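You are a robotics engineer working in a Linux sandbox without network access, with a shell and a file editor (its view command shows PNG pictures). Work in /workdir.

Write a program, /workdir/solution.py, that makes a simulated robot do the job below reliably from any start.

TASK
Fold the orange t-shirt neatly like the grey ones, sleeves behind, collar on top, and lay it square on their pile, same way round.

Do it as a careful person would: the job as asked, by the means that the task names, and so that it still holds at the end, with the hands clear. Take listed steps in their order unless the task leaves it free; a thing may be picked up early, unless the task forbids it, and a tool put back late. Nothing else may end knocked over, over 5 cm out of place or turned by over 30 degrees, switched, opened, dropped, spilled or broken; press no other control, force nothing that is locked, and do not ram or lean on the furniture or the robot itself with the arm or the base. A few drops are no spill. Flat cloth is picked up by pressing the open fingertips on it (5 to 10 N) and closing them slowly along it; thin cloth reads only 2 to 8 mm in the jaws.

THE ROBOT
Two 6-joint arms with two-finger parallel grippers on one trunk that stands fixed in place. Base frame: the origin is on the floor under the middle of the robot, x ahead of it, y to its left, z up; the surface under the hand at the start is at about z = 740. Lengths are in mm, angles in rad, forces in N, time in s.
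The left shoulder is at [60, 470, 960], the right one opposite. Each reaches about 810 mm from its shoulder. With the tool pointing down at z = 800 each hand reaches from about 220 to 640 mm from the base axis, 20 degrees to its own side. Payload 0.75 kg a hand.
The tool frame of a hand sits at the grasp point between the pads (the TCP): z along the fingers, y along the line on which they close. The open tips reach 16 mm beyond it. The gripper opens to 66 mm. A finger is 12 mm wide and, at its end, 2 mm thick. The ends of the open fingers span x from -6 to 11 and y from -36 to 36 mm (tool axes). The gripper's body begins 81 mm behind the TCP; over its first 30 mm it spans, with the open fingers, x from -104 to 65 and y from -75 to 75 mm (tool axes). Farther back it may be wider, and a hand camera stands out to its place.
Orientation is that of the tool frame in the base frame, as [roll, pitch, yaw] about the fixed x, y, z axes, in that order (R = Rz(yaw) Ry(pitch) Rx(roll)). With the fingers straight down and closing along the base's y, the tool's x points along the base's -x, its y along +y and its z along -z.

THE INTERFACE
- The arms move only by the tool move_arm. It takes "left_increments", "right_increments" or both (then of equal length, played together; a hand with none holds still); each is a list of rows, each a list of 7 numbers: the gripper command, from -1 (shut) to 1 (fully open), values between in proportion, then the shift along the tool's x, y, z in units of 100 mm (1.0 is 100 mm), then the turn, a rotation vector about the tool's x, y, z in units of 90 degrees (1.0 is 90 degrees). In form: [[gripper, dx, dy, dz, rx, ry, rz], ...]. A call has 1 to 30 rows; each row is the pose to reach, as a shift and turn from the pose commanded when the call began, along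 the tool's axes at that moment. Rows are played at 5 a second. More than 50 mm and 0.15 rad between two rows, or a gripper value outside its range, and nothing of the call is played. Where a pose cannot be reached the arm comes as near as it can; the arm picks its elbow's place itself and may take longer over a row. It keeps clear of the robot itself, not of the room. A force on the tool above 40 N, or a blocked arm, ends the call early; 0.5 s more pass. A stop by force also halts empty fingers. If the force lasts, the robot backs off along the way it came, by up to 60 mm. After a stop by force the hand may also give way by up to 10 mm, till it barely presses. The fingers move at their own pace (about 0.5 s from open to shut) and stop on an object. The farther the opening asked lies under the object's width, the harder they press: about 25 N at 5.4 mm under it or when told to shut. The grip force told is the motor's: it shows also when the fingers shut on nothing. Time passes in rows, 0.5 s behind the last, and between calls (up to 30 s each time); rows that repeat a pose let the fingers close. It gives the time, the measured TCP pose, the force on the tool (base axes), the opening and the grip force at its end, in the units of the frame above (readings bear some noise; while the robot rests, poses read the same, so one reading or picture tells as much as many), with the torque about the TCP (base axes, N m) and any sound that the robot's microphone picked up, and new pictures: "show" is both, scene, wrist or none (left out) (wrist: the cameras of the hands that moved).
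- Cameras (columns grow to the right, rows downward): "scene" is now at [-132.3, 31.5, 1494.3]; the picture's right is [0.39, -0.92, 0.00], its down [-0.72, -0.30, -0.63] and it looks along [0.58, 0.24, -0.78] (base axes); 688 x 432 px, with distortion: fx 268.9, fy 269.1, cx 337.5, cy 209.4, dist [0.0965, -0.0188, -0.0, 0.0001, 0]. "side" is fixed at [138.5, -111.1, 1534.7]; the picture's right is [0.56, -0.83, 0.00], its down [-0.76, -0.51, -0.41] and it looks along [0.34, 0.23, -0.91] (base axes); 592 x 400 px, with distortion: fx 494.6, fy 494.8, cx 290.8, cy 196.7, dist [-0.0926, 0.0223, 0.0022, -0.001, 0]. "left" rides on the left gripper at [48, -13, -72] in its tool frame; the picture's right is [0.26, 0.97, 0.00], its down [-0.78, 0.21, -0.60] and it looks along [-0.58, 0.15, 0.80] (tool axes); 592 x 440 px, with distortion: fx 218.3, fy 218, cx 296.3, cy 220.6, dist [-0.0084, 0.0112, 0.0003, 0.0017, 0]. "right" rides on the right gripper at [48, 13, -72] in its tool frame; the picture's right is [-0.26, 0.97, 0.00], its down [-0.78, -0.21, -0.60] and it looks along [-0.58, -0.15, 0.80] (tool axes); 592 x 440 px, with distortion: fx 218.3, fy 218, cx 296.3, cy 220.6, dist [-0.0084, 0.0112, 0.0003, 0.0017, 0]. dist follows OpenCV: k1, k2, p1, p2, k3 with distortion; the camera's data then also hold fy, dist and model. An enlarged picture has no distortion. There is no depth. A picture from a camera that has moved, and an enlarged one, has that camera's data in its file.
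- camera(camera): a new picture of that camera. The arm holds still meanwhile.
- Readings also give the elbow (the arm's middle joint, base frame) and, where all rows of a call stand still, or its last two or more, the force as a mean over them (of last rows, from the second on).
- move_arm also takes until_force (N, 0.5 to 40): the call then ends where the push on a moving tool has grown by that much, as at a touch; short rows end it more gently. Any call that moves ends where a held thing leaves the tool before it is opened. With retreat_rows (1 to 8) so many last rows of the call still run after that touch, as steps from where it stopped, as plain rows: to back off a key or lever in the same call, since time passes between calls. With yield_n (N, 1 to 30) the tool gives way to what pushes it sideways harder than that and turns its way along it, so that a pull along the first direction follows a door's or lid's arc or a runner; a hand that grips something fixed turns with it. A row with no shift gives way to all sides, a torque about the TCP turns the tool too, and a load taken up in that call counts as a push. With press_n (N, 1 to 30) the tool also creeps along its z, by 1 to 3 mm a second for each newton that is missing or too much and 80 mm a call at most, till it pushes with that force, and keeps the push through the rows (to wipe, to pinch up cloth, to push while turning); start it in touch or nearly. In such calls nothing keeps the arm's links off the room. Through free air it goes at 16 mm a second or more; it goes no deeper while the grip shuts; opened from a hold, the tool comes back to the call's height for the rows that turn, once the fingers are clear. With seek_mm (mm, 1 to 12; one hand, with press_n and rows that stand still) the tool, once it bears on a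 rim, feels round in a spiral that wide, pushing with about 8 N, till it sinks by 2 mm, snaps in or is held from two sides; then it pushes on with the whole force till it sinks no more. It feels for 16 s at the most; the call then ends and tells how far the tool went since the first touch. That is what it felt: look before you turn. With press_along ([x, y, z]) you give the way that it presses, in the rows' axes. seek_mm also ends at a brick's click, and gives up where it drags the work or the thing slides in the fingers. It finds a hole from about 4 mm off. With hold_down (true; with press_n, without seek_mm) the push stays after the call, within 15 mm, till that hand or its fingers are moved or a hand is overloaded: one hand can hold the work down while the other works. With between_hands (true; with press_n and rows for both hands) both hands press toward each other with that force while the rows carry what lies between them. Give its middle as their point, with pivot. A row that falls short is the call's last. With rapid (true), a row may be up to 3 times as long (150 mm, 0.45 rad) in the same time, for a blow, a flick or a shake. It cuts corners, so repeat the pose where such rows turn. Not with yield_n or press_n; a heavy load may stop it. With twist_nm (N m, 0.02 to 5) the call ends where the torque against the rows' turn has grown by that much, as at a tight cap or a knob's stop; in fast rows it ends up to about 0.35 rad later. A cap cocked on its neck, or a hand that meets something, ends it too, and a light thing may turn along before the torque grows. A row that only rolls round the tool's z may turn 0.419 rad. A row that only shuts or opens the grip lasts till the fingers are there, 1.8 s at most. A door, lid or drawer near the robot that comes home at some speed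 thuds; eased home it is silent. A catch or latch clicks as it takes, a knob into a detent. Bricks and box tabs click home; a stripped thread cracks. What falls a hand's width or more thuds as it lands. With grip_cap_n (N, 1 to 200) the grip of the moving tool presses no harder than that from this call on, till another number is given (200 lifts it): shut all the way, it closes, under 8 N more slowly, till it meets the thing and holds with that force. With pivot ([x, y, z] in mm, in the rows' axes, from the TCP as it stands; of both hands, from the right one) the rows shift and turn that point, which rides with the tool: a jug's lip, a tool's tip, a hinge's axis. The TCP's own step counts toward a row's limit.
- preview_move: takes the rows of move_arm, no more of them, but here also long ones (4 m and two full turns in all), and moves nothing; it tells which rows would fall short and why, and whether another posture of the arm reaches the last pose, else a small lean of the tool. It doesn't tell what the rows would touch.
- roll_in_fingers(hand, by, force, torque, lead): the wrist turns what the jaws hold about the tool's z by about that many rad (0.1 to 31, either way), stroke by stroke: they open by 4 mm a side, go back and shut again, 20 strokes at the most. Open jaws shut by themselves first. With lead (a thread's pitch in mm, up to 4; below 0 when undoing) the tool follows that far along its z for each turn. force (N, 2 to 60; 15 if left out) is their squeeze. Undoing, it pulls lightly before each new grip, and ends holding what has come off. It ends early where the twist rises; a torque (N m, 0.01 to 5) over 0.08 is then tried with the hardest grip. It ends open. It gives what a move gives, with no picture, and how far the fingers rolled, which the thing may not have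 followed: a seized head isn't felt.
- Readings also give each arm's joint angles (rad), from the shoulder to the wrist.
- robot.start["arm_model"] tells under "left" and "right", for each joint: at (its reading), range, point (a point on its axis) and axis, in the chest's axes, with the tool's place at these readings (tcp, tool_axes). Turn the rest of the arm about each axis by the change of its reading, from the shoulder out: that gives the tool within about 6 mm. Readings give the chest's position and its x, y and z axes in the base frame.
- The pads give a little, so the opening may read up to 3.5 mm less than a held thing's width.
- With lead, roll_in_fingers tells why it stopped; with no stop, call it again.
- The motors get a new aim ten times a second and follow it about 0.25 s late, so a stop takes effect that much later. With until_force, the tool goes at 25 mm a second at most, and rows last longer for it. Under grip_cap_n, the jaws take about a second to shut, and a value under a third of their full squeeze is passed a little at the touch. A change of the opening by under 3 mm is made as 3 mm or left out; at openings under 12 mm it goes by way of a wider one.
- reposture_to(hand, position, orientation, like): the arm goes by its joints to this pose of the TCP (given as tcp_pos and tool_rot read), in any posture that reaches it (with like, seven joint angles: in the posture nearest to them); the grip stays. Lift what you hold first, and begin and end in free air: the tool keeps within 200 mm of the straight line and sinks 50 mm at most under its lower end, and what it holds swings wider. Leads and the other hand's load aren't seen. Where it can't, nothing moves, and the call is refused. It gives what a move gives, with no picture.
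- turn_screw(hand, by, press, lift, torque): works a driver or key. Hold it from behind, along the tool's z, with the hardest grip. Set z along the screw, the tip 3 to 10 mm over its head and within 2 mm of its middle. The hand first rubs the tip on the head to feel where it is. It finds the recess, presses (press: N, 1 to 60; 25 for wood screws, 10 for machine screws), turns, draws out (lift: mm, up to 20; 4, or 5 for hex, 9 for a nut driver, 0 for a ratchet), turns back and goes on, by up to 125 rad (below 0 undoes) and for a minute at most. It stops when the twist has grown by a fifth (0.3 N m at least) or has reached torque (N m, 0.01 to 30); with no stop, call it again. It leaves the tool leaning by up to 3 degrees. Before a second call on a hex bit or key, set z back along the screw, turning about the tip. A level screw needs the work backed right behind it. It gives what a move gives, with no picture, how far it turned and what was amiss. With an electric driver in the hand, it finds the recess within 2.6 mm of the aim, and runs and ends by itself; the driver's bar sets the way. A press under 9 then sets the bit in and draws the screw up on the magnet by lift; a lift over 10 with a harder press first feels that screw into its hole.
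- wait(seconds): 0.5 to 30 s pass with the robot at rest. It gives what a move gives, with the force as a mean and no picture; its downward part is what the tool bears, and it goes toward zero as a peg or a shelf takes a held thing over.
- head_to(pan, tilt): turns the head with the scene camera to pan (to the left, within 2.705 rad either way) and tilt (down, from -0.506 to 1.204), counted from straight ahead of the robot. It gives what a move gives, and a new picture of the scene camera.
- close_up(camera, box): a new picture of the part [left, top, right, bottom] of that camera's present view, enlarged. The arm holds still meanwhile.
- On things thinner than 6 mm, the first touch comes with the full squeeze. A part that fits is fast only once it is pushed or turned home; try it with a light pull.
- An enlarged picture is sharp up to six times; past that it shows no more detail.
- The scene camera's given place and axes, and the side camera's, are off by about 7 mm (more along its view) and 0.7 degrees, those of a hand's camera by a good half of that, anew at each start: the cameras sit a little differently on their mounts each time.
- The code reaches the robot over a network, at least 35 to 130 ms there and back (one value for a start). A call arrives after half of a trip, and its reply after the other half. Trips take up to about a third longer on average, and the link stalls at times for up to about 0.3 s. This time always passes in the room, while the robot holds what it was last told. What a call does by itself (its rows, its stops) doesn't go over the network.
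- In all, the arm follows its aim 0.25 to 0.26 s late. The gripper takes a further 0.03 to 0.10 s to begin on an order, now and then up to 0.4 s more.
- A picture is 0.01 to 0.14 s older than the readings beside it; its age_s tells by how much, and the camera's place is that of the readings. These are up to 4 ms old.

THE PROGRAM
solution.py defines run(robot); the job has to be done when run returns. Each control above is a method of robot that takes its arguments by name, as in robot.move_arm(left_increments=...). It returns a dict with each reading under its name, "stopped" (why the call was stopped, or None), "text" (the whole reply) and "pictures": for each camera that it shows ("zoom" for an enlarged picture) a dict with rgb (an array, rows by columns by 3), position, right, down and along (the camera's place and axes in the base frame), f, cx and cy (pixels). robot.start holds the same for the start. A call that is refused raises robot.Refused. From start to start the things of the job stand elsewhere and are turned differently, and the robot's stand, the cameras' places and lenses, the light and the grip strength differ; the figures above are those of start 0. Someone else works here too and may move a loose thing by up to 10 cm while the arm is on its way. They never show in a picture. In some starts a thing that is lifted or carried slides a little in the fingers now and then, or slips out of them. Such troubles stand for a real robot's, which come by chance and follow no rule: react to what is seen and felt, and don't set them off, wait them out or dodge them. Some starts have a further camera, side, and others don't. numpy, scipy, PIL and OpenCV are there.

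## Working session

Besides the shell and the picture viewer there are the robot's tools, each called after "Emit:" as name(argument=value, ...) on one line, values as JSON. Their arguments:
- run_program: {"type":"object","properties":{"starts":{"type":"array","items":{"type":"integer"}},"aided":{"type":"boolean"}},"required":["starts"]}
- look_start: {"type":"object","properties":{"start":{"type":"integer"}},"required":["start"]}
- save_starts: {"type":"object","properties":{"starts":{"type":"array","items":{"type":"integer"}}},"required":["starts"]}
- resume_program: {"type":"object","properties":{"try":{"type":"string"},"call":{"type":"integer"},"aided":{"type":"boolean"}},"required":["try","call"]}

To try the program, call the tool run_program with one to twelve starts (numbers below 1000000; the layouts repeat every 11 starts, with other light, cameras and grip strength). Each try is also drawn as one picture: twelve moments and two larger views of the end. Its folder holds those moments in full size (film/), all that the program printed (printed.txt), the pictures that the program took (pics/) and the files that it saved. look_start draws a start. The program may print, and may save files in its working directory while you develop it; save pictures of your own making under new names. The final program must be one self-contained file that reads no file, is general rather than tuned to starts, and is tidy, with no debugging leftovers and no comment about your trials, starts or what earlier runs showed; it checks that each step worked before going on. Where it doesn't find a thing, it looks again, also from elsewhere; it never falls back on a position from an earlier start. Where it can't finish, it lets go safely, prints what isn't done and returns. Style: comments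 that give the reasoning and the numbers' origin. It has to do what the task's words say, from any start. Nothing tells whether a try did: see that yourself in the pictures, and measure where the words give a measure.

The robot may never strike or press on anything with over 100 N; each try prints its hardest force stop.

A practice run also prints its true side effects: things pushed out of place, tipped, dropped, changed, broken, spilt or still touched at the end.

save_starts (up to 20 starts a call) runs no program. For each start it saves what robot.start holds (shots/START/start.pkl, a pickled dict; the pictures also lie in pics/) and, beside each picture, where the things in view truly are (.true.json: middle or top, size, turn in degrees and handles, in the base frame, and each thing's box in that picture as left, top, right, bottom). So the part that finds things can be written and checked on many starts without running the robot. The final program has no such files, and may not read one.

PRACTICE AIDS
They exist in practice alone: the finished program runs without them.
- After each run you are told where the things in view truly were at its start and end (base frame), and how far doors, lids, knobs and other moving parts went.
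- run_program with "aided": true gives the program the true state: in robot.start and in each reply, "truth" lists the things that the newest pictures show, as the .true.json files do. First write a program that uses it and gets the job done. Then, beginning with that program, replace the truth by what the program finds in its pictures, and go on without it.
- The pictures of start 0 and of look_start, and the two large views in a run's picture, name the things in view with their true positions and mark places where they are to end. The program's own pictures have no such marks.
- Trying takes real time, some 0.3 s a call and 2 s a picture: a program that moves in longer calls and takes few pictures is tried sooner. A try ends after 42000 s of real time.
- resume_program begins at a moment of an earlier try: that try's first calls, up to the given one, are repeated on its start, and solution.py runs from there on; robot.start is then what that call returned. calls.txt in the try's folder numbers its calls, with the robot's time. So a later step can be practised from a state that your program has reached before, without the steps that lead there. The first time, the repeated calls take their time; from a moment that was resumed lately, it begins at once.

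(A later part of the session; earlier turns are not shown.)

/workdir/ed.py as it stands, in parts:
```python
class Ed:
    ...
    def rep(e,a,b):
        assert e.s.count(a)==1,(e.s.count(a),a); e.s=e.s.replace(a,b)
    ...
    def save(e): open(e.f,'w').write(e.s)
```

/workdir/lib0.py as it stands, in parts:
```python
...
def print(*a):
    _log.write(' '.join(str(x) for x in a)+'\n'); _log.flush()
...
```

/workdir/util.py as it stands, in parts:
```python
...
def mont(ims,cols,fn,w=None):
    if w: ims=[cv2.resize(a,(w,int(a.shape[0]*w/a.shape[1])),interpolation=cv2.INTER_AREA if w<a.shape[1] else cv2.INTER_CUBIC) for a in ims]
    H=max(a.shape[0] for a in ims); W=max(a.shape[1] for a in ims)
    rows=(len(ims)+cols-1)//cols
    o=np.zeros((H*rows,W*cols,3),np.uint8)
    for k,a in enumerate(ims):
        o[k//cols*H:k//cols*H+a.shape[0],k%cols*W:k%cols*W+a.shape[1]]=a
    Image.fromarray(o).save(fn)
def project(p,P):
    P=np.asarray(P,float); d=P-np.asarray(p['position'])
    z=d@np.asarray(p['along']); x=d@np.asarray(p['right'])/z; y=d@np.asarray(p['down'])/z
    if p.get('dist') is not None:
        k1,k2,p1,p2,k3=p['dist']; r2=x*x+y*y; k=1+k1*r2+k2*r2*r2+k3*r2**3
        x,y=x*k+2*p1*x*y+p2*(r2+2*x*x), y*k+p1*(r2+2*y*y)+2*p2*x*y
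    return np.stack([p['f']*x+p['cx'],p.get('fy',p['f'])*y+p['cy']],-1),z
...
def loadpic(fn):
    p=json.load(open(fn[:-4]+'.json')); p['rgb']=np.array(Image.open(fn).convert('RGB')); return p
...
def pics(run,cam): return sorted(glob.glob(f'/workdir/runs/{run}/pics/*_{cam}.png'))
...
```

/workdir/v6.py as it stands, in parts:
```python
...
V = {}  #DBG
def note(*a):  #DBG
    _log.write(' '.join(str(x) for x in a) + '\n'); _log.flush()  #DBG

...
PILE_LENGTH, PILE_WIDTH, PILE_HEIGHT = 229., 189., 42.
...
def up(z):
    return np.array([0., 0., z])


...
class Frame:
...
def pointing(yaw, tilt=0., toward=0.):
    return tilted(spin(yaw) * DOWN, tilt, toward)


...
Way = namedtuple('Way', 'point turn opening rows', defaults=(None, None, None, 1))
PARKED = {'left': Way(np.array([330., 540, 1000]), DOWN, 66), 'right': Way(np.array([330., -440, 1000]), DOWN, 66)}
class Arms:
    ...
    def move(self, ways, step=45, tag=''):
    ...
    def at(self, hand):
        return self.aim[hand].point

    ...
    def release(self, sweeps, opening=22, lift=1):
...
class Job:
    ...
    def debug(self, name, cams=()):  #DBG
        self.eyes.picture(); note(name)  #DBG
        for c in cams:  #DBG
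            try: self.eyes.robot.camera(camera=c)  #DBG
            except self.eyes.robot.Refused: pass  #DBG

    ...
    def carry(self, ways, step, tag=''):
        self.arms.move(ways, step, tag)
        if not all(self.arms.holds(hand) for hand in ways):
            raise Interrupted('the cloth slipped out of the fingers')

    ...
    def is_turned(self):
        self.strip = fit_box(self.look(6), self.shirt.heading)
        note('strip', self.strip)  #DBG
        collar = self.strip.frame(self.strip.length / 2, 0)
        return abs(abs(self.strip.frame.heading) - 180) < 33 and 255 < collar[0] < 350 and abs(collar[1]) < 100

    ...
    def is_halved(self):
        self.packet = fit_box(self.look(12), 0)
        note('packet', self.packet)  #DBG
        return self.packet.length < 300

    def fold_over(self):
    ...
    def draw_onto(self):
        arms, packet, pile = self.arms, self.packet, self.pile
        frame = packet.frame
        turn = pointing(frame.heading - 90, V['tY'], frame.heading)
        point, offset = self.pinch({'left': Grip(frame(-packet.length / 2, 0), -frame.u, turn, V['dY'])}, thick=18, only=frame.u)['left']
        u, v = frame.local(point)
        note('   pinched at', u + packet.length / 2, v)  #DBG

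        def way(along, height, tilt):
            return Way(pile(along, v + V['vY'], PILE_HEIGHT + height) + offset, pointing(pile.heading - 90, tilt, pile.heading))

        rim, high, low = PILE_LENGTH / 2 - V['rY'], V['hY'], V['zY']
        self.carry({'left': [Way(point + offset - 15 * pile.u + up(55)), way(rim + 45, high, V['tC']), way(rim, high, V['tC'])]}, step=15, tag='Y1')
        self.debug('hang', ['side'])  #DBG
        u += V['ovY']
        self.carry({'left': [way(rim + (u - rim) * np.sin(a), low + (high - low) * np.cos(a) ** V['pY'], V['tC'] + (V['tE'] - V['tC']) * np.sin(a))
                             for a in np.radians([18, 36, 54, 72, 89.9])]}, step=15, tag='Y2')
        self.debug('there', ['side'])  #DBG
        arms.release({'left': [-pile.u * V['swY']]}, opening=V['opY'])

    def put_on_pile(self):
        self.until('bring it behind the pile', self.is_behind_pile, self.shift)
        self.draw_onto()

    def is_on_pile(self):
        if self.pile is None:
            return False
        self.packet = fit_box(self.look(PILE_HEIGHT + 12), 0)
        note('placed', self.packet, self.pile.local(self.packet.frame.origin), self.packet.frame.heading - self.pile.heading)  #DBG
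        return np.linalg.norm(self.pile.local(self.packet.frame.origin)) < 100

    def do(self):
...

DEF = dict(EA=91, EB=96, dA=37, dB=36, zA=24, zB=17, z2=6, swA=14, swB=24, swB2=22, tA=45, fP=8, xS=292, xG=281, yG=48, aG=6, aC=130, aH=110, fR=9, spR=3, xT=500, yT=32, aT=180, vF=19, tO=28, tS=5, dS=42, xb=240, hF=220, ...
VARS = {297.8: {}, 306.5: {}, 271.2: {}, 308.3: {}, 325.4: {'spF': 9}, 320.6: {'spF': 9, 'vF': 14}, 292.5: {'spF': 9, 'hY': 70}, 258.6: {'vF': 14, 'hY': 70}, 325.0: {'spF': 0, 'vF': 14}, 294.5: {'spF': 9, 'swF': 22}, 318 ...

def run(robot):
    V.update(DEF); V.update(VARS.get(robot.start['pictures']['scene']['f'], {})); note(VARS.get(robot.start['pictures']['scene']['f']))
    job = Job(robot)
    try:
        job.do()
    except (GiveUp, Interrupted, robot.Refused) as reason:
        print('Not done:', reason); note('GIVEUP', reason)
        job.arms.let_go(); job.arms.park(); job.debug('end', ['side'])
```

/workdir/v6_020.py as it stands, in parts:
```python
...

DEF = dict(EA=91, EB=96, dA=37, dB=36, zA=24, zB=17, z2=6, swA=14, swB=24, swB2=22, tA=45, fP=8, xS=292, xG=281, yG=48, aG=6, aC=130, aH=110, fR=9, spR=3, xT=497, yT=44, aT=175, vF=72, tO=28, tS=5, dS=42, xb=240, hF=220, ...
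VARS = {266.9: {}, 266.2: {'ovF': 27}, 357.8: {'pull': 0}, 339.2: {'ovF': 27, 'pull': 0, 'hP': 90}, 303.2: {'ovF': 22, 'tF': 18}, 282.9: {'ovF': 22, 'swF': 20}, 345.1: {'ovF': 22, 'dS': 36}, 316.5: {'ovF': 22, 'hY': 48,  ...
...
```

```bash
cd /workdir; cat m7.py; cat fin.py; cat setv.py; python3 fin.py 022 | cut -c1-220; ls runs/022_start191; grep -n "" runs/022_start191/calls.txt | tail -32 | cut -c1-160
```

```text
"""m7.py RUN starts|all pat:k:z,.. hx,hy cols out [width]: zooms centred on the frame named in the matching log line (or the last one before it)"""
import sys,re
from util import *
def zooms(d):
    L=sorted(glob.glob(d+'/pics/*_zoom.png')); i=-1; out=[]; c=(450,0)
    for l in open(d+'/log.txt'):
        if l.startswith('ZOOM'): i+=1; continue
        if l.startswith('TRUTH'): continue
        m=re.search(r'F\((-?\d+),(-?\d+),(-?[\d.]+)\)',l)
        if m:
            x,y,h=map(float,m.groups()); k=225 if l.startswith('shirt') else 150 if l.startswith(('axis','laid')) else 0
            c=(x+k*np.cos(np.radians(h)),y+k*np.sin(np.radians(h)))
        if i>=0: out.append((l,L[min(i,len(L)-1)],c))
    return out
if __name__=='__main__':
    run=sys.argv[1]; h=[int(a) for a in sys.argv[4].split(',')]; hx,hy=h[0],h[-1]; cols=int(sys.argv[5]); ims=[]
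    s=(int(sys.argv[7]) if len(sys.argv)>7 else 1800)/cols/(2*hy)
    starts=sys.argv[2].split(',') if sys.argv[2]!='all' else sorted([d.split('start')[1] for d in glob.glob(f'runs/{run}_start*')],key=int)
    for r in starts:
        Zs=zooms(f'runs/{run}_start{r}')
        for q in sys.argv[3].split(','):
            pat,k,z=q.split(':'); F=[(f,c) for l,f,c in Zs if re.match(pat,l)]
            try:
                f,(x,y)=F[int(k)]
                a=topdown(loadpic(f),z=float(z),x0=x-hx,x1=x+hx,y0=y-hy,y1=y+hy,s=s,grid=False)
                a=np.clip(a.astype(float)*215/np.percentile(a,97),0,255).astype(np.uint8)
            except IndexError: a=np.zeros((int(2*hx*s),int(2*hy*s),3),np.uint8)
            ims.append(lab(a,r+' '+pat))
    mont(ims,cols,sys.argv[6])
"""true end measures of the orange shirt in the top grey's frame"""
import sys,re,glob,numpy as np
for d in sorted(glob.glob(f'runs/{sys.argv[1]}_start*'),key=lambda d:int(d.split('start')[1])):
    L=open(d+'/log.txt').read().split('ZOOM')
    T=[[eval(l[l.index('{'):]) for l in b.split('\n') if l.startswith('TRUTH')] for b in L]
    G=[t for b in T for t in b if 'own_corners' not in t]
    g=max(G[-2:],key=lambda t:t['centre'][2]); o=[t for b in T for t in b if 'own_corners' in t][-1]
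    a=np.radians(g['yaw']+90); R=np.array([[np.cos(a),np.sin(a)],[-np.sin(a),np.cos(a)]])
    loc=lambda p:((np.array(p)[...,:2]-g['centre'][:2])@R.T).round().astype(int)
    c=loc(o['corners']); c=c[np.lexsort((c[:,1]>0,c[:,0]>0))]
    print(d.split('start')[1],c.tolist(),'neck',loc(o['neck']).tolist(),'top',round(o['top_z']-782),L[0].split('\n')[0][:70])
import re,sys
from util import load
def setv(mod,variants):
    d={load(i)['pictures']['scene']['f']:v for i,v in variants.items()}
    assert len(d)==len(variants)
    s=open(mod).read(); s=re.sub(r'(?m)^VARS = .*$','VARS = '+repr(d),s); open(mod,'w').write(s); open('solution.py','w').write(s)
182 [[-120, -78], [-115, 88], [82, -85], [81, 88]] neck [86, -7] top 35 {}
183 [[-107, -73], [-89, 95], [92, -104], [125, 89]] neck [97, 26] top 36 {}
184 [[-114, -79], [-101, 87], [98, -94], [109, 82]] neck [91, -1] top 37 {}
185 [[-120, -78], [-102, 90], [104, -88], [111, 87]] neck [77, -25] top 36 {}
186 [[-108, -80], [-97, 89], [84, -113], [105, 79]] neck [91, -28] top 40 {'spF': 9}
187 [[-99, -98], [-120, 74], [94, -76], [56, 109]] neck [85, 11] top 39 {'spF': 9, 'vF': 14}
188 [[-104, -90], [-103, 86], [109, -91], [106, 95]] neck [94, -10] top 39 {'spF': 9, 'hY': 70}
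189 [[-120, -86], [-115, 86], [104, -91], [103, 87]] neck [67, -2] top 43 {'vF': 14, 'hY': 70}
190 [[-96, -88], [-113, 72], [104, -73], [97, 91]] neck [88, 17] top 43 {'spF': 0, 'vF': 14}
191 [[-102, -99], [-110, 77], [103, -87], [98, 86]] neck [91, -2] top 43 {'spF': 9, 'swF': 22}
192 [[-105, -93], [-108, 80], [98, -100], [96, 87]] neck [96, 5] top 36 {'tF': 12, 'swF': 38, 'ovF': 14}
193 [[-113, -85], [-105, 81], [76, -98], [94, 77]] neck [87, -1] top 41 {'zF': 26, 'opF': 32}
calls.txt
film
film.png
log.txt
pics
printed.txt
solution.py
78:78 125.1 s close_up
79:79 129.8 s move_arm
80:80 129.9 s close_up
81:81 131.7 s move_arm
82:82 137.7 s move_arm
83:83 142.1 s move_arm
84:84 143.4 s move_arm
85:85 145.7 s move_arm
86:86 145.7 s close_up
87:87 149.8 s move_arm
88:88 149.8 s close_up
89:89 150.1 s camera
90:90 151.7 s move_arm
91:91 153.2 s move_arm
92:92 154.4 s move_arm
93:93 155.5 s move_arm
94:94 155.6 s camera
95:95 158.6 s move_arm
96:96 161.3 s move_arm
97:97 161.4 s close_up
98:98 161.4 s camera
99:99 165.4 s move_arm
100:100 165.4 s close_up
101:101 165.5 s camera
102:102 168.3 s move_arm
103:103 171.0 s move_arm
104:104 171.1 s close_up
105:105 171.3 s close_up
106:106 171.3 s camera
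107:107 172.9 s move_arm
108:108 173.0 s close_up
109:109 173.0 s camera
```

```bash
cd /workdir; python3 m7.py 022 all 'packet:-1:760,placed:-1:800' 145,135 6 tmp/a.png; tail -42 runs/022_start191/log.txt | cut -c1-220
```

```text
TRUTH folded grey {'centre': [384.0, 435.0, 750.0], 'yaw': -90.0}
   changed 0
   offset left [ 9. -5.  0.] 0.999 11712
level    t=151.7 l p=[553.3 427.1 785. ] e=[ 2.9 -2.6  5.1] tilt=11 F=[0.9 0.1 2. ] w=65.9 ff=0.1
press    t=153.2 l p=[553.9 426.6 749.9] e=[ 3.5 -3.1  4.6] tilt=11 F=[1.2 0.  1.9] w=65.9 ff=0.1
trim     t=154.4 l p=[553.8 426.6 746.7] e=[ 3.4 -3.1  5.1] tilt=11 F=[ 0.7 -0.2  2.4] w=65.9 ff=0.1
trim     t=155.5 l p=[554.  426.7 746.3] e=[ 3.6 -3.   8. ] tilt=11 F=[-2.   0.7  8.6] w=65.9 ff=0.8
   offset left [9. 0. 0.] 0.998 10345
   miss left [-1.3  2.1  0. ]
pinch    t=158.6 l p=[579.1 428.6 765.3] e=[ -5.7  -3.2 -14.6] tilt=8 F=[ 2.8 -0.7 -4.6] w=3.6 ff=33.0
   pinched at 41.146129220112854 -2.170292195159277
Y1       t=161.3 l p=[476.1 431.4 839.5] e=[-0.2 -0.1 -5.5] tilt=14 F=[ 7.1 -0.8 -3. ] w=3.6 ff=33.0
ZOOM
TRUTH orange t-sh {'centre': [525.0, 432.0, 780.0], 'corners': [[439.0, 510.0, 826.0], [449.0, 346.0, 837.0], [613.0, 341.0, 743.0], [619.0, 519.0, 742.0]], 'top_z': 859.0, 'own_corners': [[599.0, 462.0, 752.0], [604.0, 
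TRUTH folded grey {'centre': [373.0, 429.0, 771.0], 'yaw': -87.0}
TRUTH folded grey {'centre': [384.0, 435.0, 750.0], 'yaw': -90.0}
hang
Y2       t=165.4 l p=[284.9 420.7 804.8] e=[ 5.3 -1.8  3.8] tilt=4 F=[ 1.6 -0.9  2.4] w=3.2 ff=33.2
ZOOM
TRUTH orange t-sh {'centre': [365.0, 425.0, 796.0], 'corners': [[260.0, 501.0, 799.0], [278.0, 328.0, 811.0], [480.0, 347.0, 783.0], [466.0, 520.0, 786.0]], 'top_z': 827.0, 'own_corners': [[453.0, 463.0, 790.0], [464.0, 
TRUTH folded grey {'centre': [373.0, 429.0, 771.0], 'yaw': -87.0}
TRUTH folded grey {'centre': [384.0, 435.0, 750.0], 'yaw': -90.0}
there
release  t=168.3 l p=[255.7 421.2 957.9] e=[-2.  -0.3 -4. ] tilt=5 F=[ 1.6  0.7 -1.6] w=32.4 ff=0.1
park     t=171.0 l p=[327.2 537.9 998.8] e=[-2.8 -2.1 -1.2] tilt=1 F=[-3.  -0.2 -2.9] w=65.9 ff=0.0
aside [-4.5 -6.   0. ]
ZOOM
TRUTH orange t-sh {'centre': [364.0, 424.0, 794.0], 'corners': [[259.0, 500.0, 793.0], [276.0, 325.0, 796.0], [480.0, 347.0, 783.0], [466.0, 520.0, 786.0]], 'top_z': 825.0, 'own_corners': [[453.0, 463.0, 790.0], [464.0, 
TRUTH folded grey {'centre': [373.0, 429.0, 771.0], 'yaw': -87.0}
TRUTH folded grey {'centre': [384.0, 435.0, 750.0], 'yaw': -90.0}
placed F(369,426,6.5) 214x198 [6.4 2.3] 3.88522464315664
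ZOOM
TRUTH orange t-sh {'centre': [364.0, 424.0, 794.0], 'corners': [[259.0, 500.0, 793.0], [276.0, 325.0, 796.0], [480.0, 347.0, 783.0], [466.0, 520.0, 786.0]], 'top_z': 825.0, 'own_corners': [[453.0, 463.0, 790.0], [464.0, 
TRUTH folded grey {'centre': [373.0, 429.0, 771.0], 'yaw': -87.0}
TRUTH folded grey {'centre': [384.0, 435.0, 750.0], 'yaw': -90.0}
end
         t=172.9 l p=[358.5 422.5 975.2] e=[ 0.5 -0.5 -0.8] tilt=25 F=[ 3.8 -0.6  1.6] w=65.9 ff=0.0
ZOOM
TRUTH orange t-sh {'centre': [364.0, 424.0, 794.0], 'corners': [[259.0, 500.0, 793.0], [276.0, 325.0, 796.0], [480.0, 347.0, 783.0], [466.0, 520.0, 786.0]], 'top_z': 825.0, 'own_corners': [[453.0, 463.0, 790.0], [464.0, 
TRUTH folded grey {'centre': [373.0, 429.0, 771.0], 'yaw': -87.0}
TRUTH folded grey {'centre': [384.0, 435.0, 750.0], 'yaw': -90.0}
over
```

View /workdir/tmp/a.png

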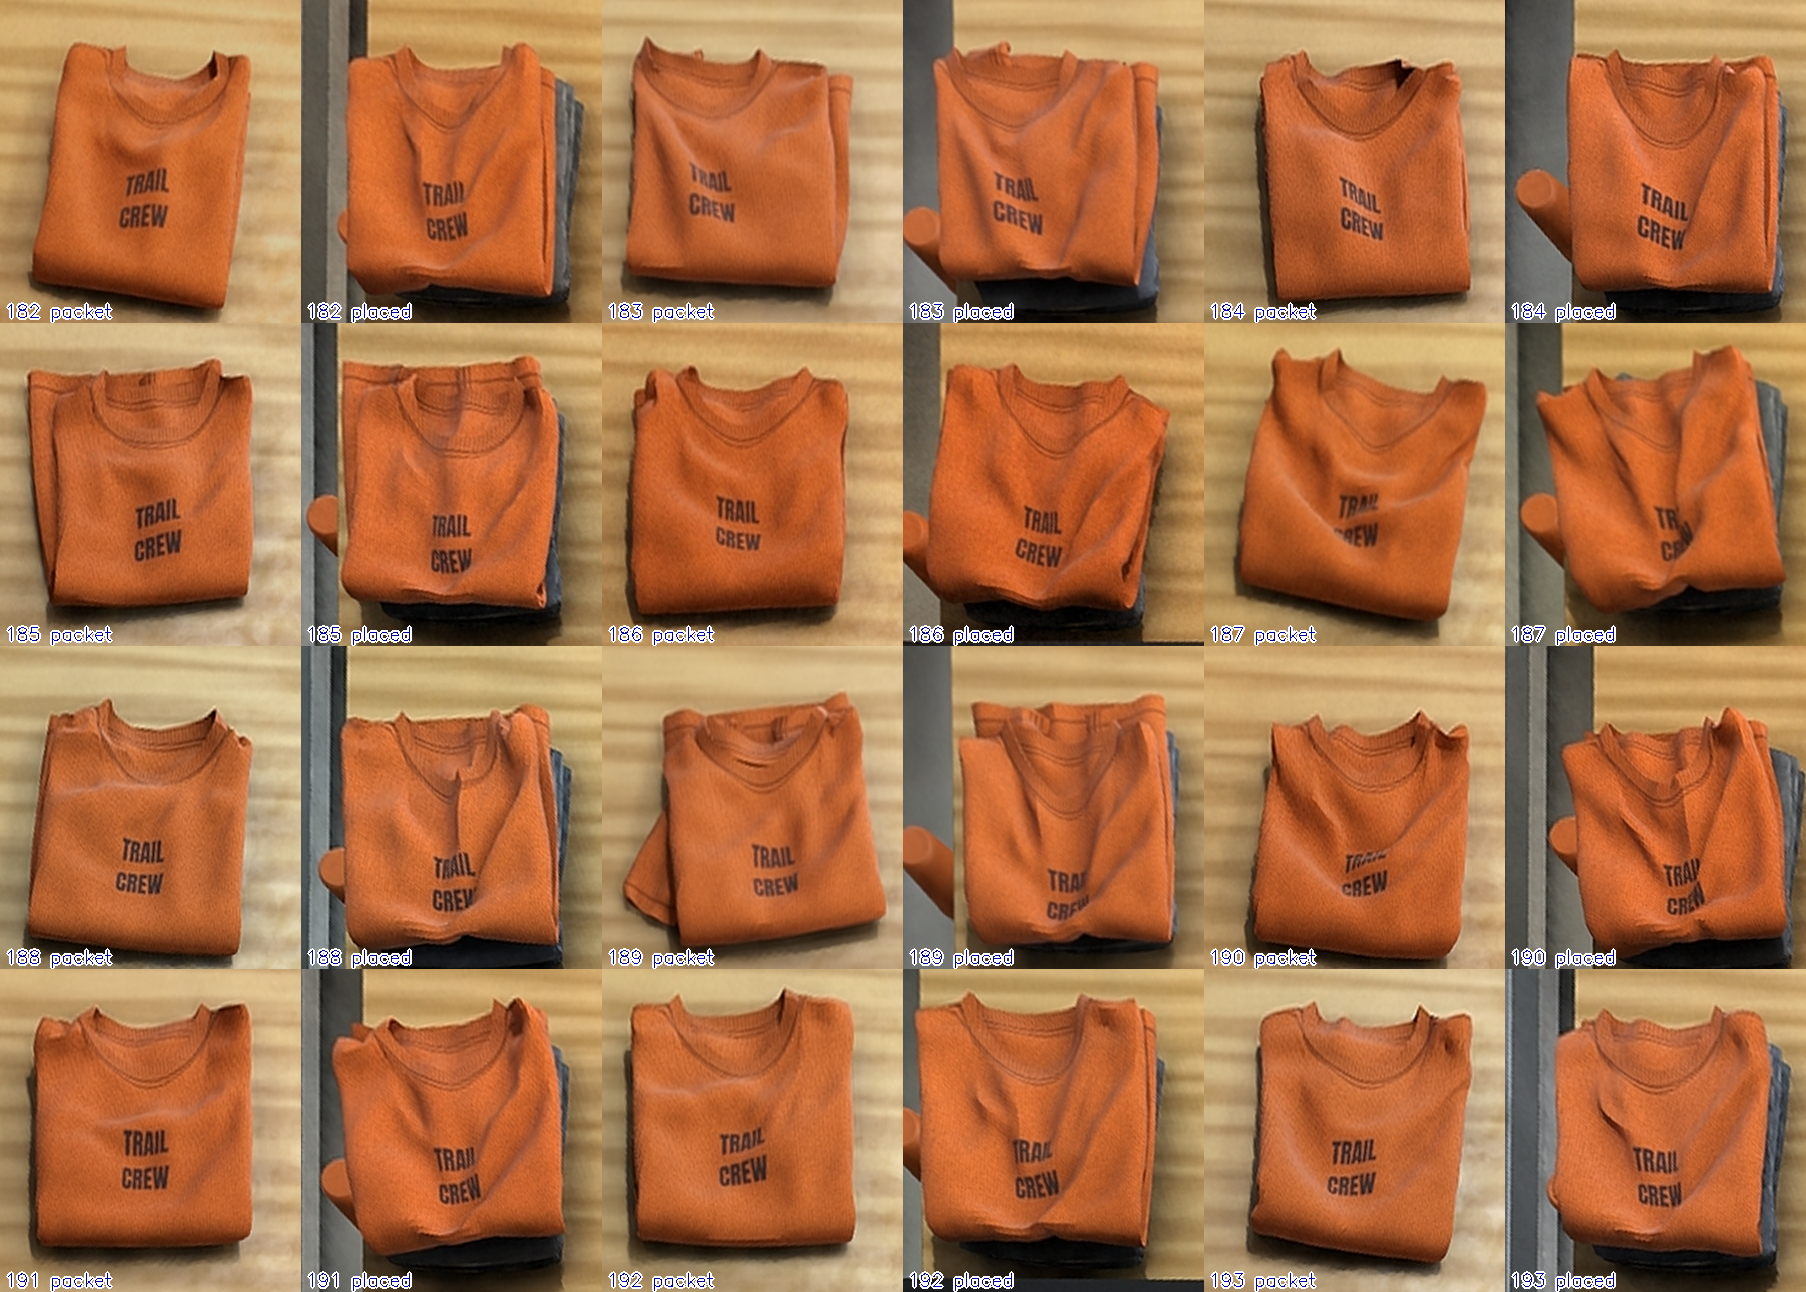

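```bash
cd /workdir; cat util.py; ls runs/022_start192/pics | tail -22 | grep png; cat runs/022_start192/calls.txt | tail -32 | tr '\n' ';'; grep -v TRUTH runs/022_start192/log.txt | tail -36 | cut -c1-200; grep colours runs/022_start19[12]/log.txt; grep -m1 '^shirt' runs/022_start19[12]/log.txt
```

```text
import pickle, json, numpy as np, cv2
from PIL import Image
def load(i): return pickle.load(open(f'/workdir/shots/{i}/start.pkl','rb'))
def truth(i): return json.load(open(f'/workdir/shots/{i}/pics/000_scene.true.json'))['things']
def mont(ims,cols,fn,w=None):
    if w: ims=[cv2.resize(a,(w,int(a.shape[0]*w/a.shape[1])),interpolation=cv2.INTER_AREA if w<a.shape[1] else cv2.INTER_CUBIC) for a in ims]
    H=max(a.shape[0] for a in ims); W=max(a.shape[1] for a in ims)
    rows=(len(ims)+cols-1)//cols
    o=np.zeros((H*rows,W*cols,3),np.uint8)
    for k,a in enumerate(ims):
        o[k//cols*H:k//cols*H+a.shape[0],k%cols*W:k%cols*W+a.shape[1]]=a
    Image.fromarray(o).save(fn)
def project(p,P):
    P=np.asarray(P,float); d=P-np.asarray(p['position'])
    z=d@np.asarray(p['along']); x=d@np.asarray(p['right'])/z; y=d@np.asarray(p['down'])/z
    if p.get('dist') is not None:
        k1,k2,p1,p2,k3=p['dist']; r2=x*x+y*y; k=1+k1*r2+k2*r2*r2+k3*r2**3
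        x,y=x*k+2*p1*x*y+p2*(r2+2*x*x), y*k+p1*(r2+2*y*y)+2*p2*x*y
    return np.stack([p['f']*x+p['cx'],p.get('fy',p['f'])*y+p['cy']],-1),z
def topdown(p,z=742,x0=100,x1=800,y0=-400,y1=650,s=1.0,grid=True):
    xs=np.arange(x1,x0,-1/s); ys=np.arange(y1,y0,-1/s)
    X,Y=np.meshgrid(xs,ys,indexing='ij')
    uv,d=project(p,np.stack([X,Y,np.full_like(X,z)],-1))
    uv[d<=0]=-10
    o=cv2.remap(p['rgb'],uv[...,0].astype(np.float32),uv[...,1].astype(np.float32),cv2.INTER_CUBIC)
    if grid:
        for x in range(int(np.ceil(x0/100))*100,int(x1),100):
            r=int((x1-x)*s); o[min(r,o.shape[0]-1),::4]=(0,255,255); cv2.putText(o,str(x),(2,r-2),0,0.4,(0,0,255),1)
        for y in range(int(np.ceil(y0/100))*100,int(y1),100):
            c=int((y1-y)*s); o[::4,min(c,o.shape[1]-1)]=(0,255,255); cv2.putText(o,str(y),(c+2,12),0,0.4,(0,0,255),1)
    return o
def loadpic(fn):
    p=json.load(open(fn[:-4]+'.json')); p['rgb']=np.array(Image.open(fn).convert('RGB')); return p
import glob
def pics(run,cam): return sorted(glob.glob(f'/workdir/runs/{run}/pics/*_{cam}.png'))
def lab(a,t):
    a=np.ascontiguousarray(a); cv2.putText(a,t,(4,a.shape[0]-6),0,0.6,(255,255,255),3); cv2.putText(a,t,(4,a.shape[0]-6),0,0.6,(0,0,160),1); return a
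114_left.png
118_left.png
121_zoom.png
122_side.png
125_zoom.png
126_side.png
132_zoom.png
133_zoom.png
134_side.png
136_zoom.png
137_left.png
82 138.0 s close_up;83 142.7 s move_arm;84 142.7 s close_up;85 144.5 s move_arm;86 149.5 s move_arm;87 153.9 s move_arm;88 155.3 s move_arm;89 157.4 s move_arm;90 157.5 s close_up;91 161.7 s move_arm;92 161.8 s close_up;93 162.1 s camera;94 163.7 s move_arm;95 164.9 s move_arm;96 165.0 s camera;97 168.0 s move_arm;98 170.6 s move_arm;99 170.6 s close_up;100 170.7 s camera;101 174.9 s move_arm;102 175.0 s close_up;103 175.1 s camera;104 176.8 s move_arm;105 177.6 s move_arm;106 179.2 s move_arm;107 182.3 s move_arm;108 182.4 s close_up;109 182.6 s close_up;110 182.7 s camera;111 184.1 s move_arm;112 184.2 s close_up;113 184.3 s camera;shift    t=153.9 l p=[633.3 389.  747.6] e=[  3.3 -20.7   6.6] tilt=11 F=[-1.8 -3.   8.6] w=66.0 ff=0.1
rise     t=155.3 l p=[590.3 410.1 830.8] e=[  0.   -3.8 -10.2] tilt=10 F=[ 7.9  1.2 -2.2] w=66.0 ff=0.1
park     t=157.4 l p=[332.3 536.9 995.7] e=[ 2.3 -3.1 -4.3] tilt=1 F=[4.3 1.3 0. ] w=66.0 ff=0.1
aside [-13.1 -11.    0. ]
ZOOM
shifted F(635,409,-1.5) 233x212 pile F(336,411,-1.9) 299 8
above    t=161.7 l p=[527.7 407.9 787.2] e=[ 1.3 -3.9  4.7] tilt=10 F=[0.9 0.1 2.7] w=66.0 ff=0.1
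ZOOM
   changed 0
   offset left [0. 0. 0.] 1.0 11723
press    t=163.7 l p=[525.8 409.3 748.7] e=[ 0.1 -4.8  3.6] tilt=10 F=[-0.1  0.   2.2] w=66.0 ff=0.0
trim     t=164.9 l p=[525.5 409.3 746.5] e=[-0.2 -4.8  4.8] tilt=10 F=[-3.3  0.5  7.2] w=66.0 ff=0.1
   offset left [0. 0. 0.] 1.0 9939
   miss left [1.  2.5 0. ]
pinch    t=168.0 l p=[554.7 409.5 771.2] e=[ -5.5  -3.6 -12. ] tilt=9 F=[ 3.4  0.1 -4.1] w=3.6 ff=21.4
   pinched at 39.061157796421185 -2.4877632676196453
Y1       t=170.6 l p=[440.2 408.6 840.2] e=[-0.4 -1.3 -4.8] tilt=14 F=[ 5.7 -0.9 -2.1] w=3.6 ff=21.3
ZOOM
hang
Y2       t=174.9 l p=[243.4 413.9 804.1] e=[ 3.9 -2.8  3. ] tilt=4 F=[ 1.  -0.1  2.7] w=3.6 ff=21.5
ZOOM
there
release  t=176.8 l p=[219.9 415.5 802. ] e=[   2.3   -1.8 -159.8] tilt=5 F=[ 4.  -0.3 -2.3] w=31.6 ff=0.1
CUT None ["left hand out of reach, approached as far as the arm can: row 4 (row 4: the arm would meet the robot's body; short by 4.0 mm and 0.0 rad)"]
release  t=177.6 l p=[219.7 415.5 801.9] e=[   2.1   -1.8 -159.9] tilt=5 F=[ 3.8 -0.8 -2. ] w=31.6 ff=0.4
CUT None ["left hand out of reach, approached as far as the arm can: row 1 (row 1: the arm would meet the robot's body; short by 9.0 mm and 0.017 rad)"]
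release  t=179.2 l p=[211.  417.8 956.6] e=[-6.5  0.5 -5.2] tilt=5 F=[ 0.3 -0.5 -3. ] w=31.6 ff=0.0
park     t=182.3 l p=[323.1 538.6 998.2] e=[-6.9 -1.4 -1.8] tilt=0 F=[-3.1 -1.4 -1.8] w=63.6 ff=0.2
aside [-13.1 -11.    0. ]
ZOOM
placed F(338,413,-1.0) 217x211 [2.  2.6] 0.908147038079721
ZOOM
end
         t=184.1 l p=[326.2 413.5 976.2] e=[-4.8  2.4  0.2] tilt=25 F=[ 4.5 -0.6  1.4] w=63.6 ff=0.0
ZOOM
over
runs/022_start191/log.txt:colours 0.17018938 0.49145818 0.35009992
runs/022_start192/log.txt:colours 0.14651152 0.47395444 0.32987955
runs/022_start191/log.txt:shirt F(190,34,1.4) 0.9943364951022714 0.793036750483559
runs/022_start192/log.txt:shirt F(212,58,-3.6) 1.0173067464468069 0.7960734642178594
```

```bash
cd /workdir; cat > t1.py <<'E'
from util import *
ims=[]
for r,cx,cy in (('022_start192',450,410),('022_start191',480,428)):
    Z=pics(r,'zoom')[-7:]; S=pics(r,'side')
    for f in [Z[0],Z[2],Z[3],Z[4]]:
        p=loadpic(f); uv,_=project(p,[[cx-240,cy+130,800],[cx+300,cy-130,760],[cx+300,cy+130,800],[cx-240,cy-130,740]])
        a,b=uv.min(0).astype(int).clip(0),uv.max(0).astype(int)
        ims.append(p['rgb'][a[1]:b[1],a[0]:b[0]])
    print(S)
mont(ims,4,'tmp/a.png',480)
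ims=[loadpic(f)['rgb'] for r in ('022_start192','022_start191') for f in pics(r,'side')[-3:]+pics(r,'left')[-1:]]
mont(ims,4,'tmp/b.png',480)
E
python3 t1.py | cut -c1-300
```

```text
['/workdir/runs/022_start192/pics/000_side.png', '/workdir/runs/022_start192/pics/122_side.png', '/workdir/runs/022_start192/pics/126_side.png', '/workdir/runs/022_start192/pics/134_side.png']
['/workdir/runs/022_start191/pics/000_side.png', '/workdir/runs/022_start191/pics/119_side.png', '/workdir/runs/022_start191/pics/123_side.png', '/workdir/runs/022_start191/pics/128_side.png']
```

View /workdir/tmp/a.png

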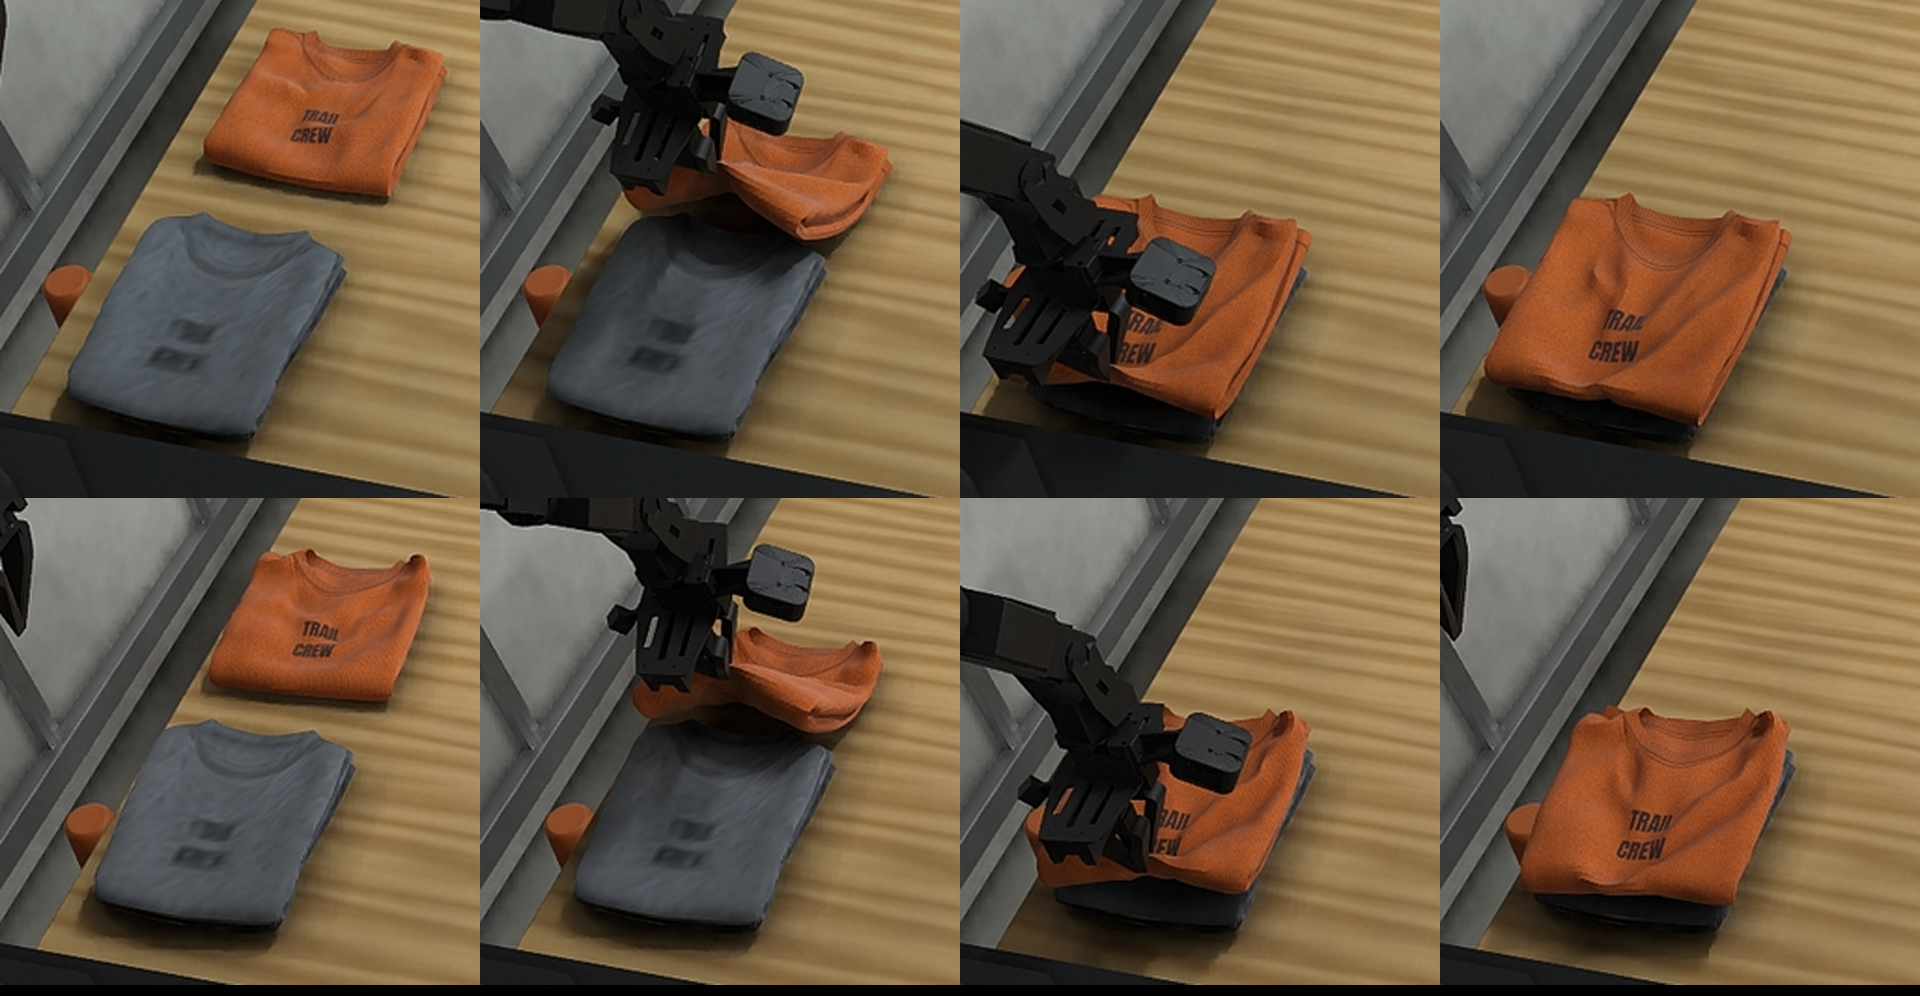

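View /workdir/tmp/b.png

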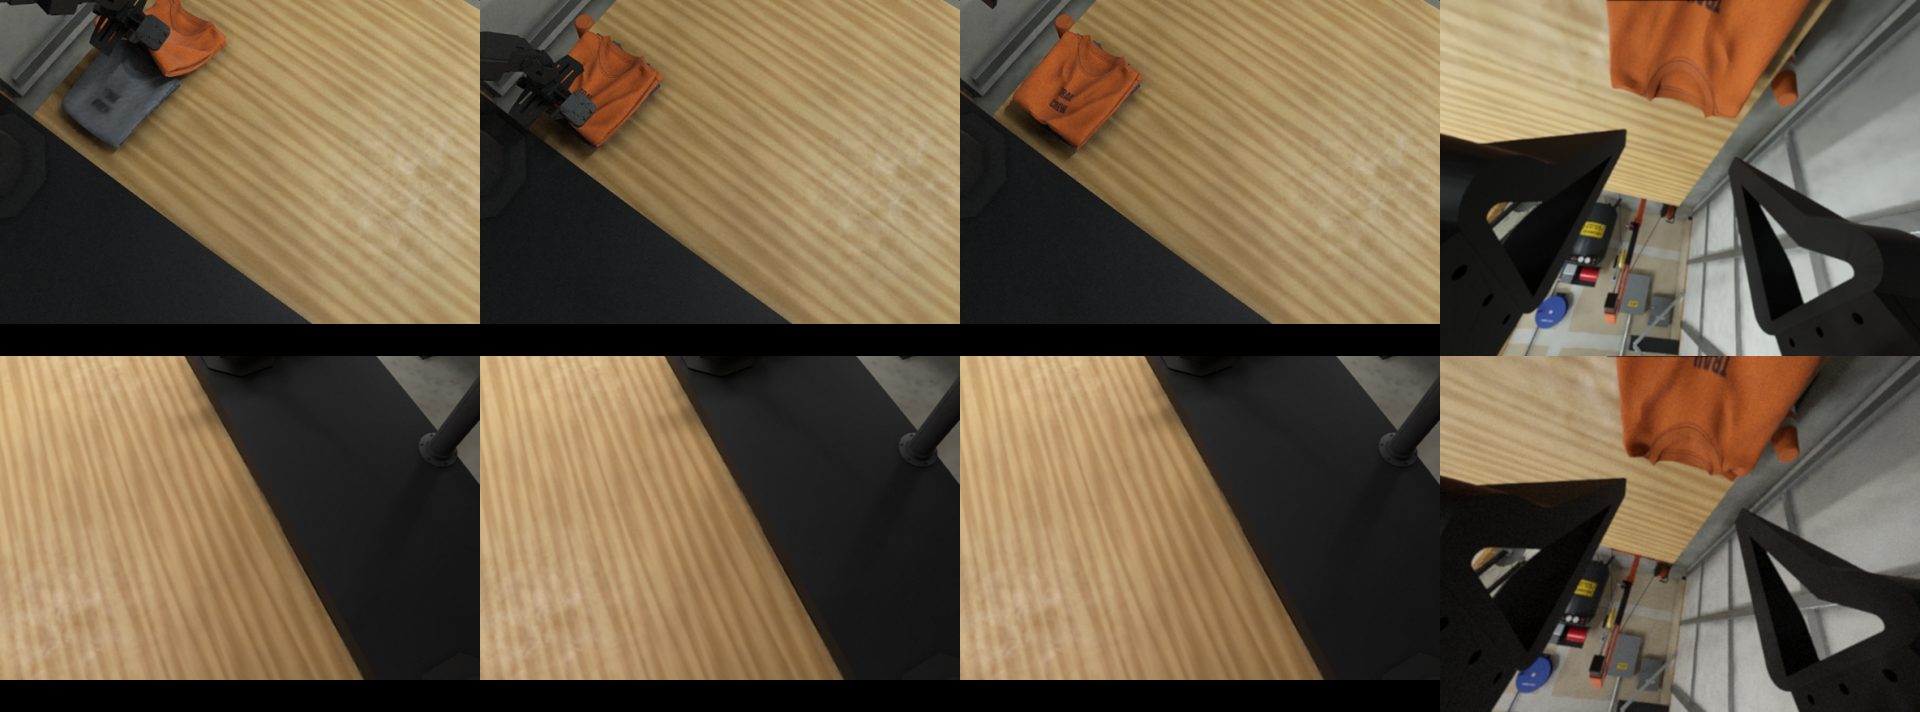

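```bash
cd /workdir; cat ed.py; cp v6.py v7.py; cat > e1.py <<'E'
from ed import Ed
e=Ed('v7.py')
e.rep("""        self.debug('hang', ['side'])  #DBG
        u += V['ovY']
        self.carry({'left': [way(rim + (u - rim) * np.sin(a), low + (high - low) * np.cos(a) ** V['pY'], V['tC'] + (V['tE'] - V['tC']) * np.sin(a))
                             for a in np.radians([18, 36, 54, 72, 89.9])]}, step=15, tag='Y2')
        self.debug('there', ['side'])  #DBG
        arms.release({'left': [-pile.u * V['swY']]}, opening=V['opY'])
""","""        u += V['ovY']
        if V.get('prof'):
            self.carry({'left': [way(rim + (u - rim) * s, h, V['tC'] + (V['tE'] - V['tC']) * s) for s, h in V['prof']]}, step=V['stY'], tag='Y2')
        else:
            self.carry({'left': [way(rim + (u - rim) * np.sin(a), low + (high - low) * np.cos(a) ** V['pY'], V['tC'] + (V['tE'] - V['tC']) * np.sin(a))
                             for a in np.radians([18, 36, 54, 72, 89.9])]}, step=V['stY'], tag='Y2')
        if V.get('wig'):
            p0 = arms.at('left')
            arms.move({'left': [Way(p0 + pile.u * a + pile.v * b + up(c), rows=2) for a, b, c in V['wig']]}, tag='wig')
        arms.release({'left': [-pile.u * V['swY']]}, opening=V['opY'])
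        for (u0, v0, z0, w0), (u1, v1, z1, w1) in V.get('strokes', []):
            turn = pointing(pile.heading)
            a, b = pile(u0, v0, PILE_HEIGHT + z0) + offset, pile(u1, v1, PILE_HEIGHT + z1) + offset
            arms.move({'left': [Way(a + up(70), turn, w0), Way(a + up(15), rows=2), Way(a, rows=2), Way()]}, tag='s0')
            arms.move({'left': [Way(b, None, w1, 5), Way()]}, step=15, tag='s1')
            arms.move({'left': [Way(b + up(70), rows=3)]}, tag='s2')
""")
e.rep("""    job = Job(robot)
    try:
""","""    job = Job(robot)
    if robot.start['t'] > 20:
        V.update(RES['v']); note(RES['v'])
        eyes = job.eyes; eyes.orange = RES['orange']; eyes.aside = np.array(RES['aside'])
        x, y, h, scale = RES['shirt']
        eyes.along = (np.array(eyes.whole['position']) - Frame((x, y), h)(230 * scale, 0)) * (1 / scale - 1)
        job.arms.aim = dict(PARKED)
        job.shirt = Frame((0, 0), RES.get('heading', 0))
        if RES.get('from') == 'fold':
            job.is_turned(); job.fold_over(); job.is_halved()
            if not RES['v'].get('on'): return
        job.put_on_pile(); job.is_on_pile()
        return
    try:
""")
e.rep("VARS = {","RES = {}\nVARS = {")
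e.rep("spF=5)","spF=5, stY=15)")
e.rep("xT=500, yT=32, aT=180","xT=497, yT=44, aT=175")
e.save()
E
python3 e1.py; cat > res.py <<'E'
"""res.py TRY from 'dict' : writes solution.py for a resume"""
import sys,re
t,fr,v=sys.argv[1:4]
L=open(f'runs/{t}/log.txt').read().split('\n')
g=lambda p:[l for l in L if l.startswith(p)]
m=re.search(r'F\((-?\d+),(-?\d+),(-?[\d.]+)\) ([\d.]+)',g('shirt')[0])
R=dict(v=eval('dict('+v+')'),orange=float(g('colours')[0].split()[-1]),shirt=[float(a) for a in m.groups()],
       aside=[float(a) for a in re.findall(r'-?[\d.]+',g('aside')[-2])]); R['from']=fr
s=open('v7.py').read(); s=re.sub(r'(?m)^RES = .*$','RES = '+repr(R),s); s=re.sub(r'(?m)^VARS = .*$','VARS = {}',s); open('solution.py','w').write(s)
E
python3 res.py 022_start192 draw 'hY=55'; grep ^RES solution.py
```

```text
class Ed:
    def __init__(e,f): e.f=f; e.s=open(f).read()
    def rep(e,a,b):
        assert e.s.count(a)==1,(e.s.count(a),a); e.s=e.s.replace(a,b)
    def between(e,a,b,new):
        i=e.s.index(a); j=e.s.index(b,i); e.s=e.s[:i]+new+e.s[j:]
    def defs(e,**k):
        import re
        i=e.s.index('DEF = dict('); j=e.s.index('VARS =',i); d=eval(e.s[i+6:j]); d.update(k)
        e.s=e.s[:i]+'DEF = dict('+', '.join(f'{a}={b!r}' for a,b in d.items())+')\n'+e.s[j:]
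    def save(e): open(e.f,'w').write(e.s)
RES = {'v': {'hY': 55}, 'orange': 0.32987955, 'shirt': [212.0, 58.0, -3.6, 1.0173067464468069], 'aside': [-13.1, -11.0, 0.0], 'from': 'draw'}
```

Emit:
resume_program(try="022_start192", call=89, aided=true)

```text
start 192: the program crashed; ended at 157 s after 0 calls; force stops 0; side effects: none; picture: runs/023_start192/film.png
truly, at the start (base frame, mm): orange t-shirt middle [428.0, 31.0, 742.0], its own corners (two of the hem, then the upper outer ends) [[187.0, -121.0, 742.0], [208.0, 211.0, 742.0], [558.0, 275.0, 743.0], [527.0, -228.0, 743.0]], the middle of its top edge [631.0, 18.0, 742.0], 100% lying open; folded grey t-shirt middle [336.0, 409.0, 771.0], turned -91.0 degrees; folded grey t-shirt middle [346.0, 410.0, 750.0], turned -94.0 degrees
truly, at the end (base frame, mm): orange t-shirt middle [619.0, 398.0, 752.0], its own corners (two of the hem, then the upper outer ends) [[701.0, 421.0, 748.0], [710.0, 360.0, 752.0], [639.0, 422.0, 745.0], [634.0, 370.0, 750.0]], the middle of its top edge [725.0, 404.0, 749.0], 28% lying open; folded grey t-shirt middle [336.0, 409.0, 771.0], turned -91.0 degrees; folded grey t-shirt middle [346.0, 410.0, 750.0], turned -94.0 degrees
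Traceback (most recent call last):
  File "solution.py", line 801, in run
    V.update(DEF); V.update(VARS.get(robot.start['pictures']['scene']['f'], {})); note(VARS.get(robot.start['pictures']['scene']['f']))
                                     ~~~~~~~~~~~~~~~~~~~~~~~^^^^^^^^^
KeyError: 'scene'
```

```bash
ls /workdir/runs | tail -3
```

```text
022_start192
022_start193
023_start192
```

```bash
cd /workdir; sed -i "s/^    V.update(DEF); V.update(VARS.get.*$/    V.update(DEF); _v = VARS.get(robot.start['pictures'].get('scene', {}).get('f'), {}); V.update(_v); note(_v)/" v7.py; tail -28 v7.py | cut -c1-160; python3 res.py 022_start192 draw 'hY=55'
```

```text
        self.arms.move({'left': [Way(self.pile(-5, 0, 235), pointing(0, 25, 0), 66)]}); self.debug('over', ['left'])  #DBG


DEF = dict(EA=91, EB=96, dA=37, dB=36, zA=24, zB=17, z2=6, swA=14, swB=24, swB2=22, tA=45, fP=8, xS=292, xG=281, yG=48, aG=6, aC=130, aH=110, fR=9, spR=3, xT=49
RES = {}
VARS = {297.8: {}, 306.5: {}, 271.2: {}, 308.3: {}, 325.4: {'spF': 9}, 320.6: {'spF': 9, 'vF': 14}, 292.5: {'spF': 9, 'hY': 70}, 258.6: {'vF': 14, 'hY': 70}, 32


def run(robot):
    V.update(DEF); _v = VARS.get(robot.start['pictures'].get('scene', {}).get('f'), {}); V.update(_v); note(_v)
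    job = Job(robot)
    if robot.start['t'] > 20:
        V.update(RES['v']); note(RES['v'])
        eyes = job.eyes; eyes.orange = RES['orange']; eyes.aside = np.array(RES['aside'])
        x, y, h, scale = RES['shirt']
        eyes.along = (np.array(eyes.whole['position']) - Frame((x, y), h)(230 * scale, 0)) * (1 / scale - 1)
        job.arms.aim = dict(PARKED)
        job.shirt = Frame((0, 0), RES.get('heading', 0))
        if RES.get('from') == 'fold':
            job.is_turned(); job.fold_over(); job.is_halved()
            if not RES['v'].get('on'): return
        job.put_on_pile(); job.is_on_pile()
        return
    try:
        job.do()
    except (GiveUp, Interrupted, robot.Refused) as reason:
        print('Not done:', reason); note('GIVEUP', reason)
        job.arms.let_go(); job.arms.park(); job.debug('end', ['side'])
```

Emit:
resume_program(try="022_start192", call=89, aided=true)

```text
start 192: the program ran to its end; ended at 183 s after 16 calls; force stops 0; side effects: none; picture: runs/024_start192/film.png
truly, at the start (base frame, mm): orange t-shirt middle [428.0, 31.0, 742.0], its own corners (two of the hem, then the upper outer ends) [[187.0, -121.0, 742.0], [208.0, 211.0, 742.0], [558.0, 275.0, 743.0], [527.0, -228.0, 743.0]], the middle of its top edge [631.0, 18.0, 742.0], 100% lying open; folded grey t-shirt middle [336.0, 409.0, 771.0], turned -91.0 degrees; folded grey t-shirt middle [346.0, 410.0, 750.0], turned -94.0 degrees
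truly, at the end (base frame, mm): orange t-shirt middle [327.0, 405.0, 794.0], its own corners (two of the hem, then the upper outer ends) [[415.0, 431.0, 790.0], [428.0, 370.0, 789.0], [349.0, 431.0, 787.0], [346.0, 376.0, 795.0]], the middle of its top edge [431.0, 414.0, 789.0], 27% lying open; folded grey t-shirt middle [336.0, 409.0, 771.0], turned -91.0 degrees; folded grey t-shirt middle [346.0, 410.0, 750.0], turned -94.0 degrees
```

```bash
ls /workdir/runs | tail -3
```

```text
022_start193
023_start192
024_start192
```

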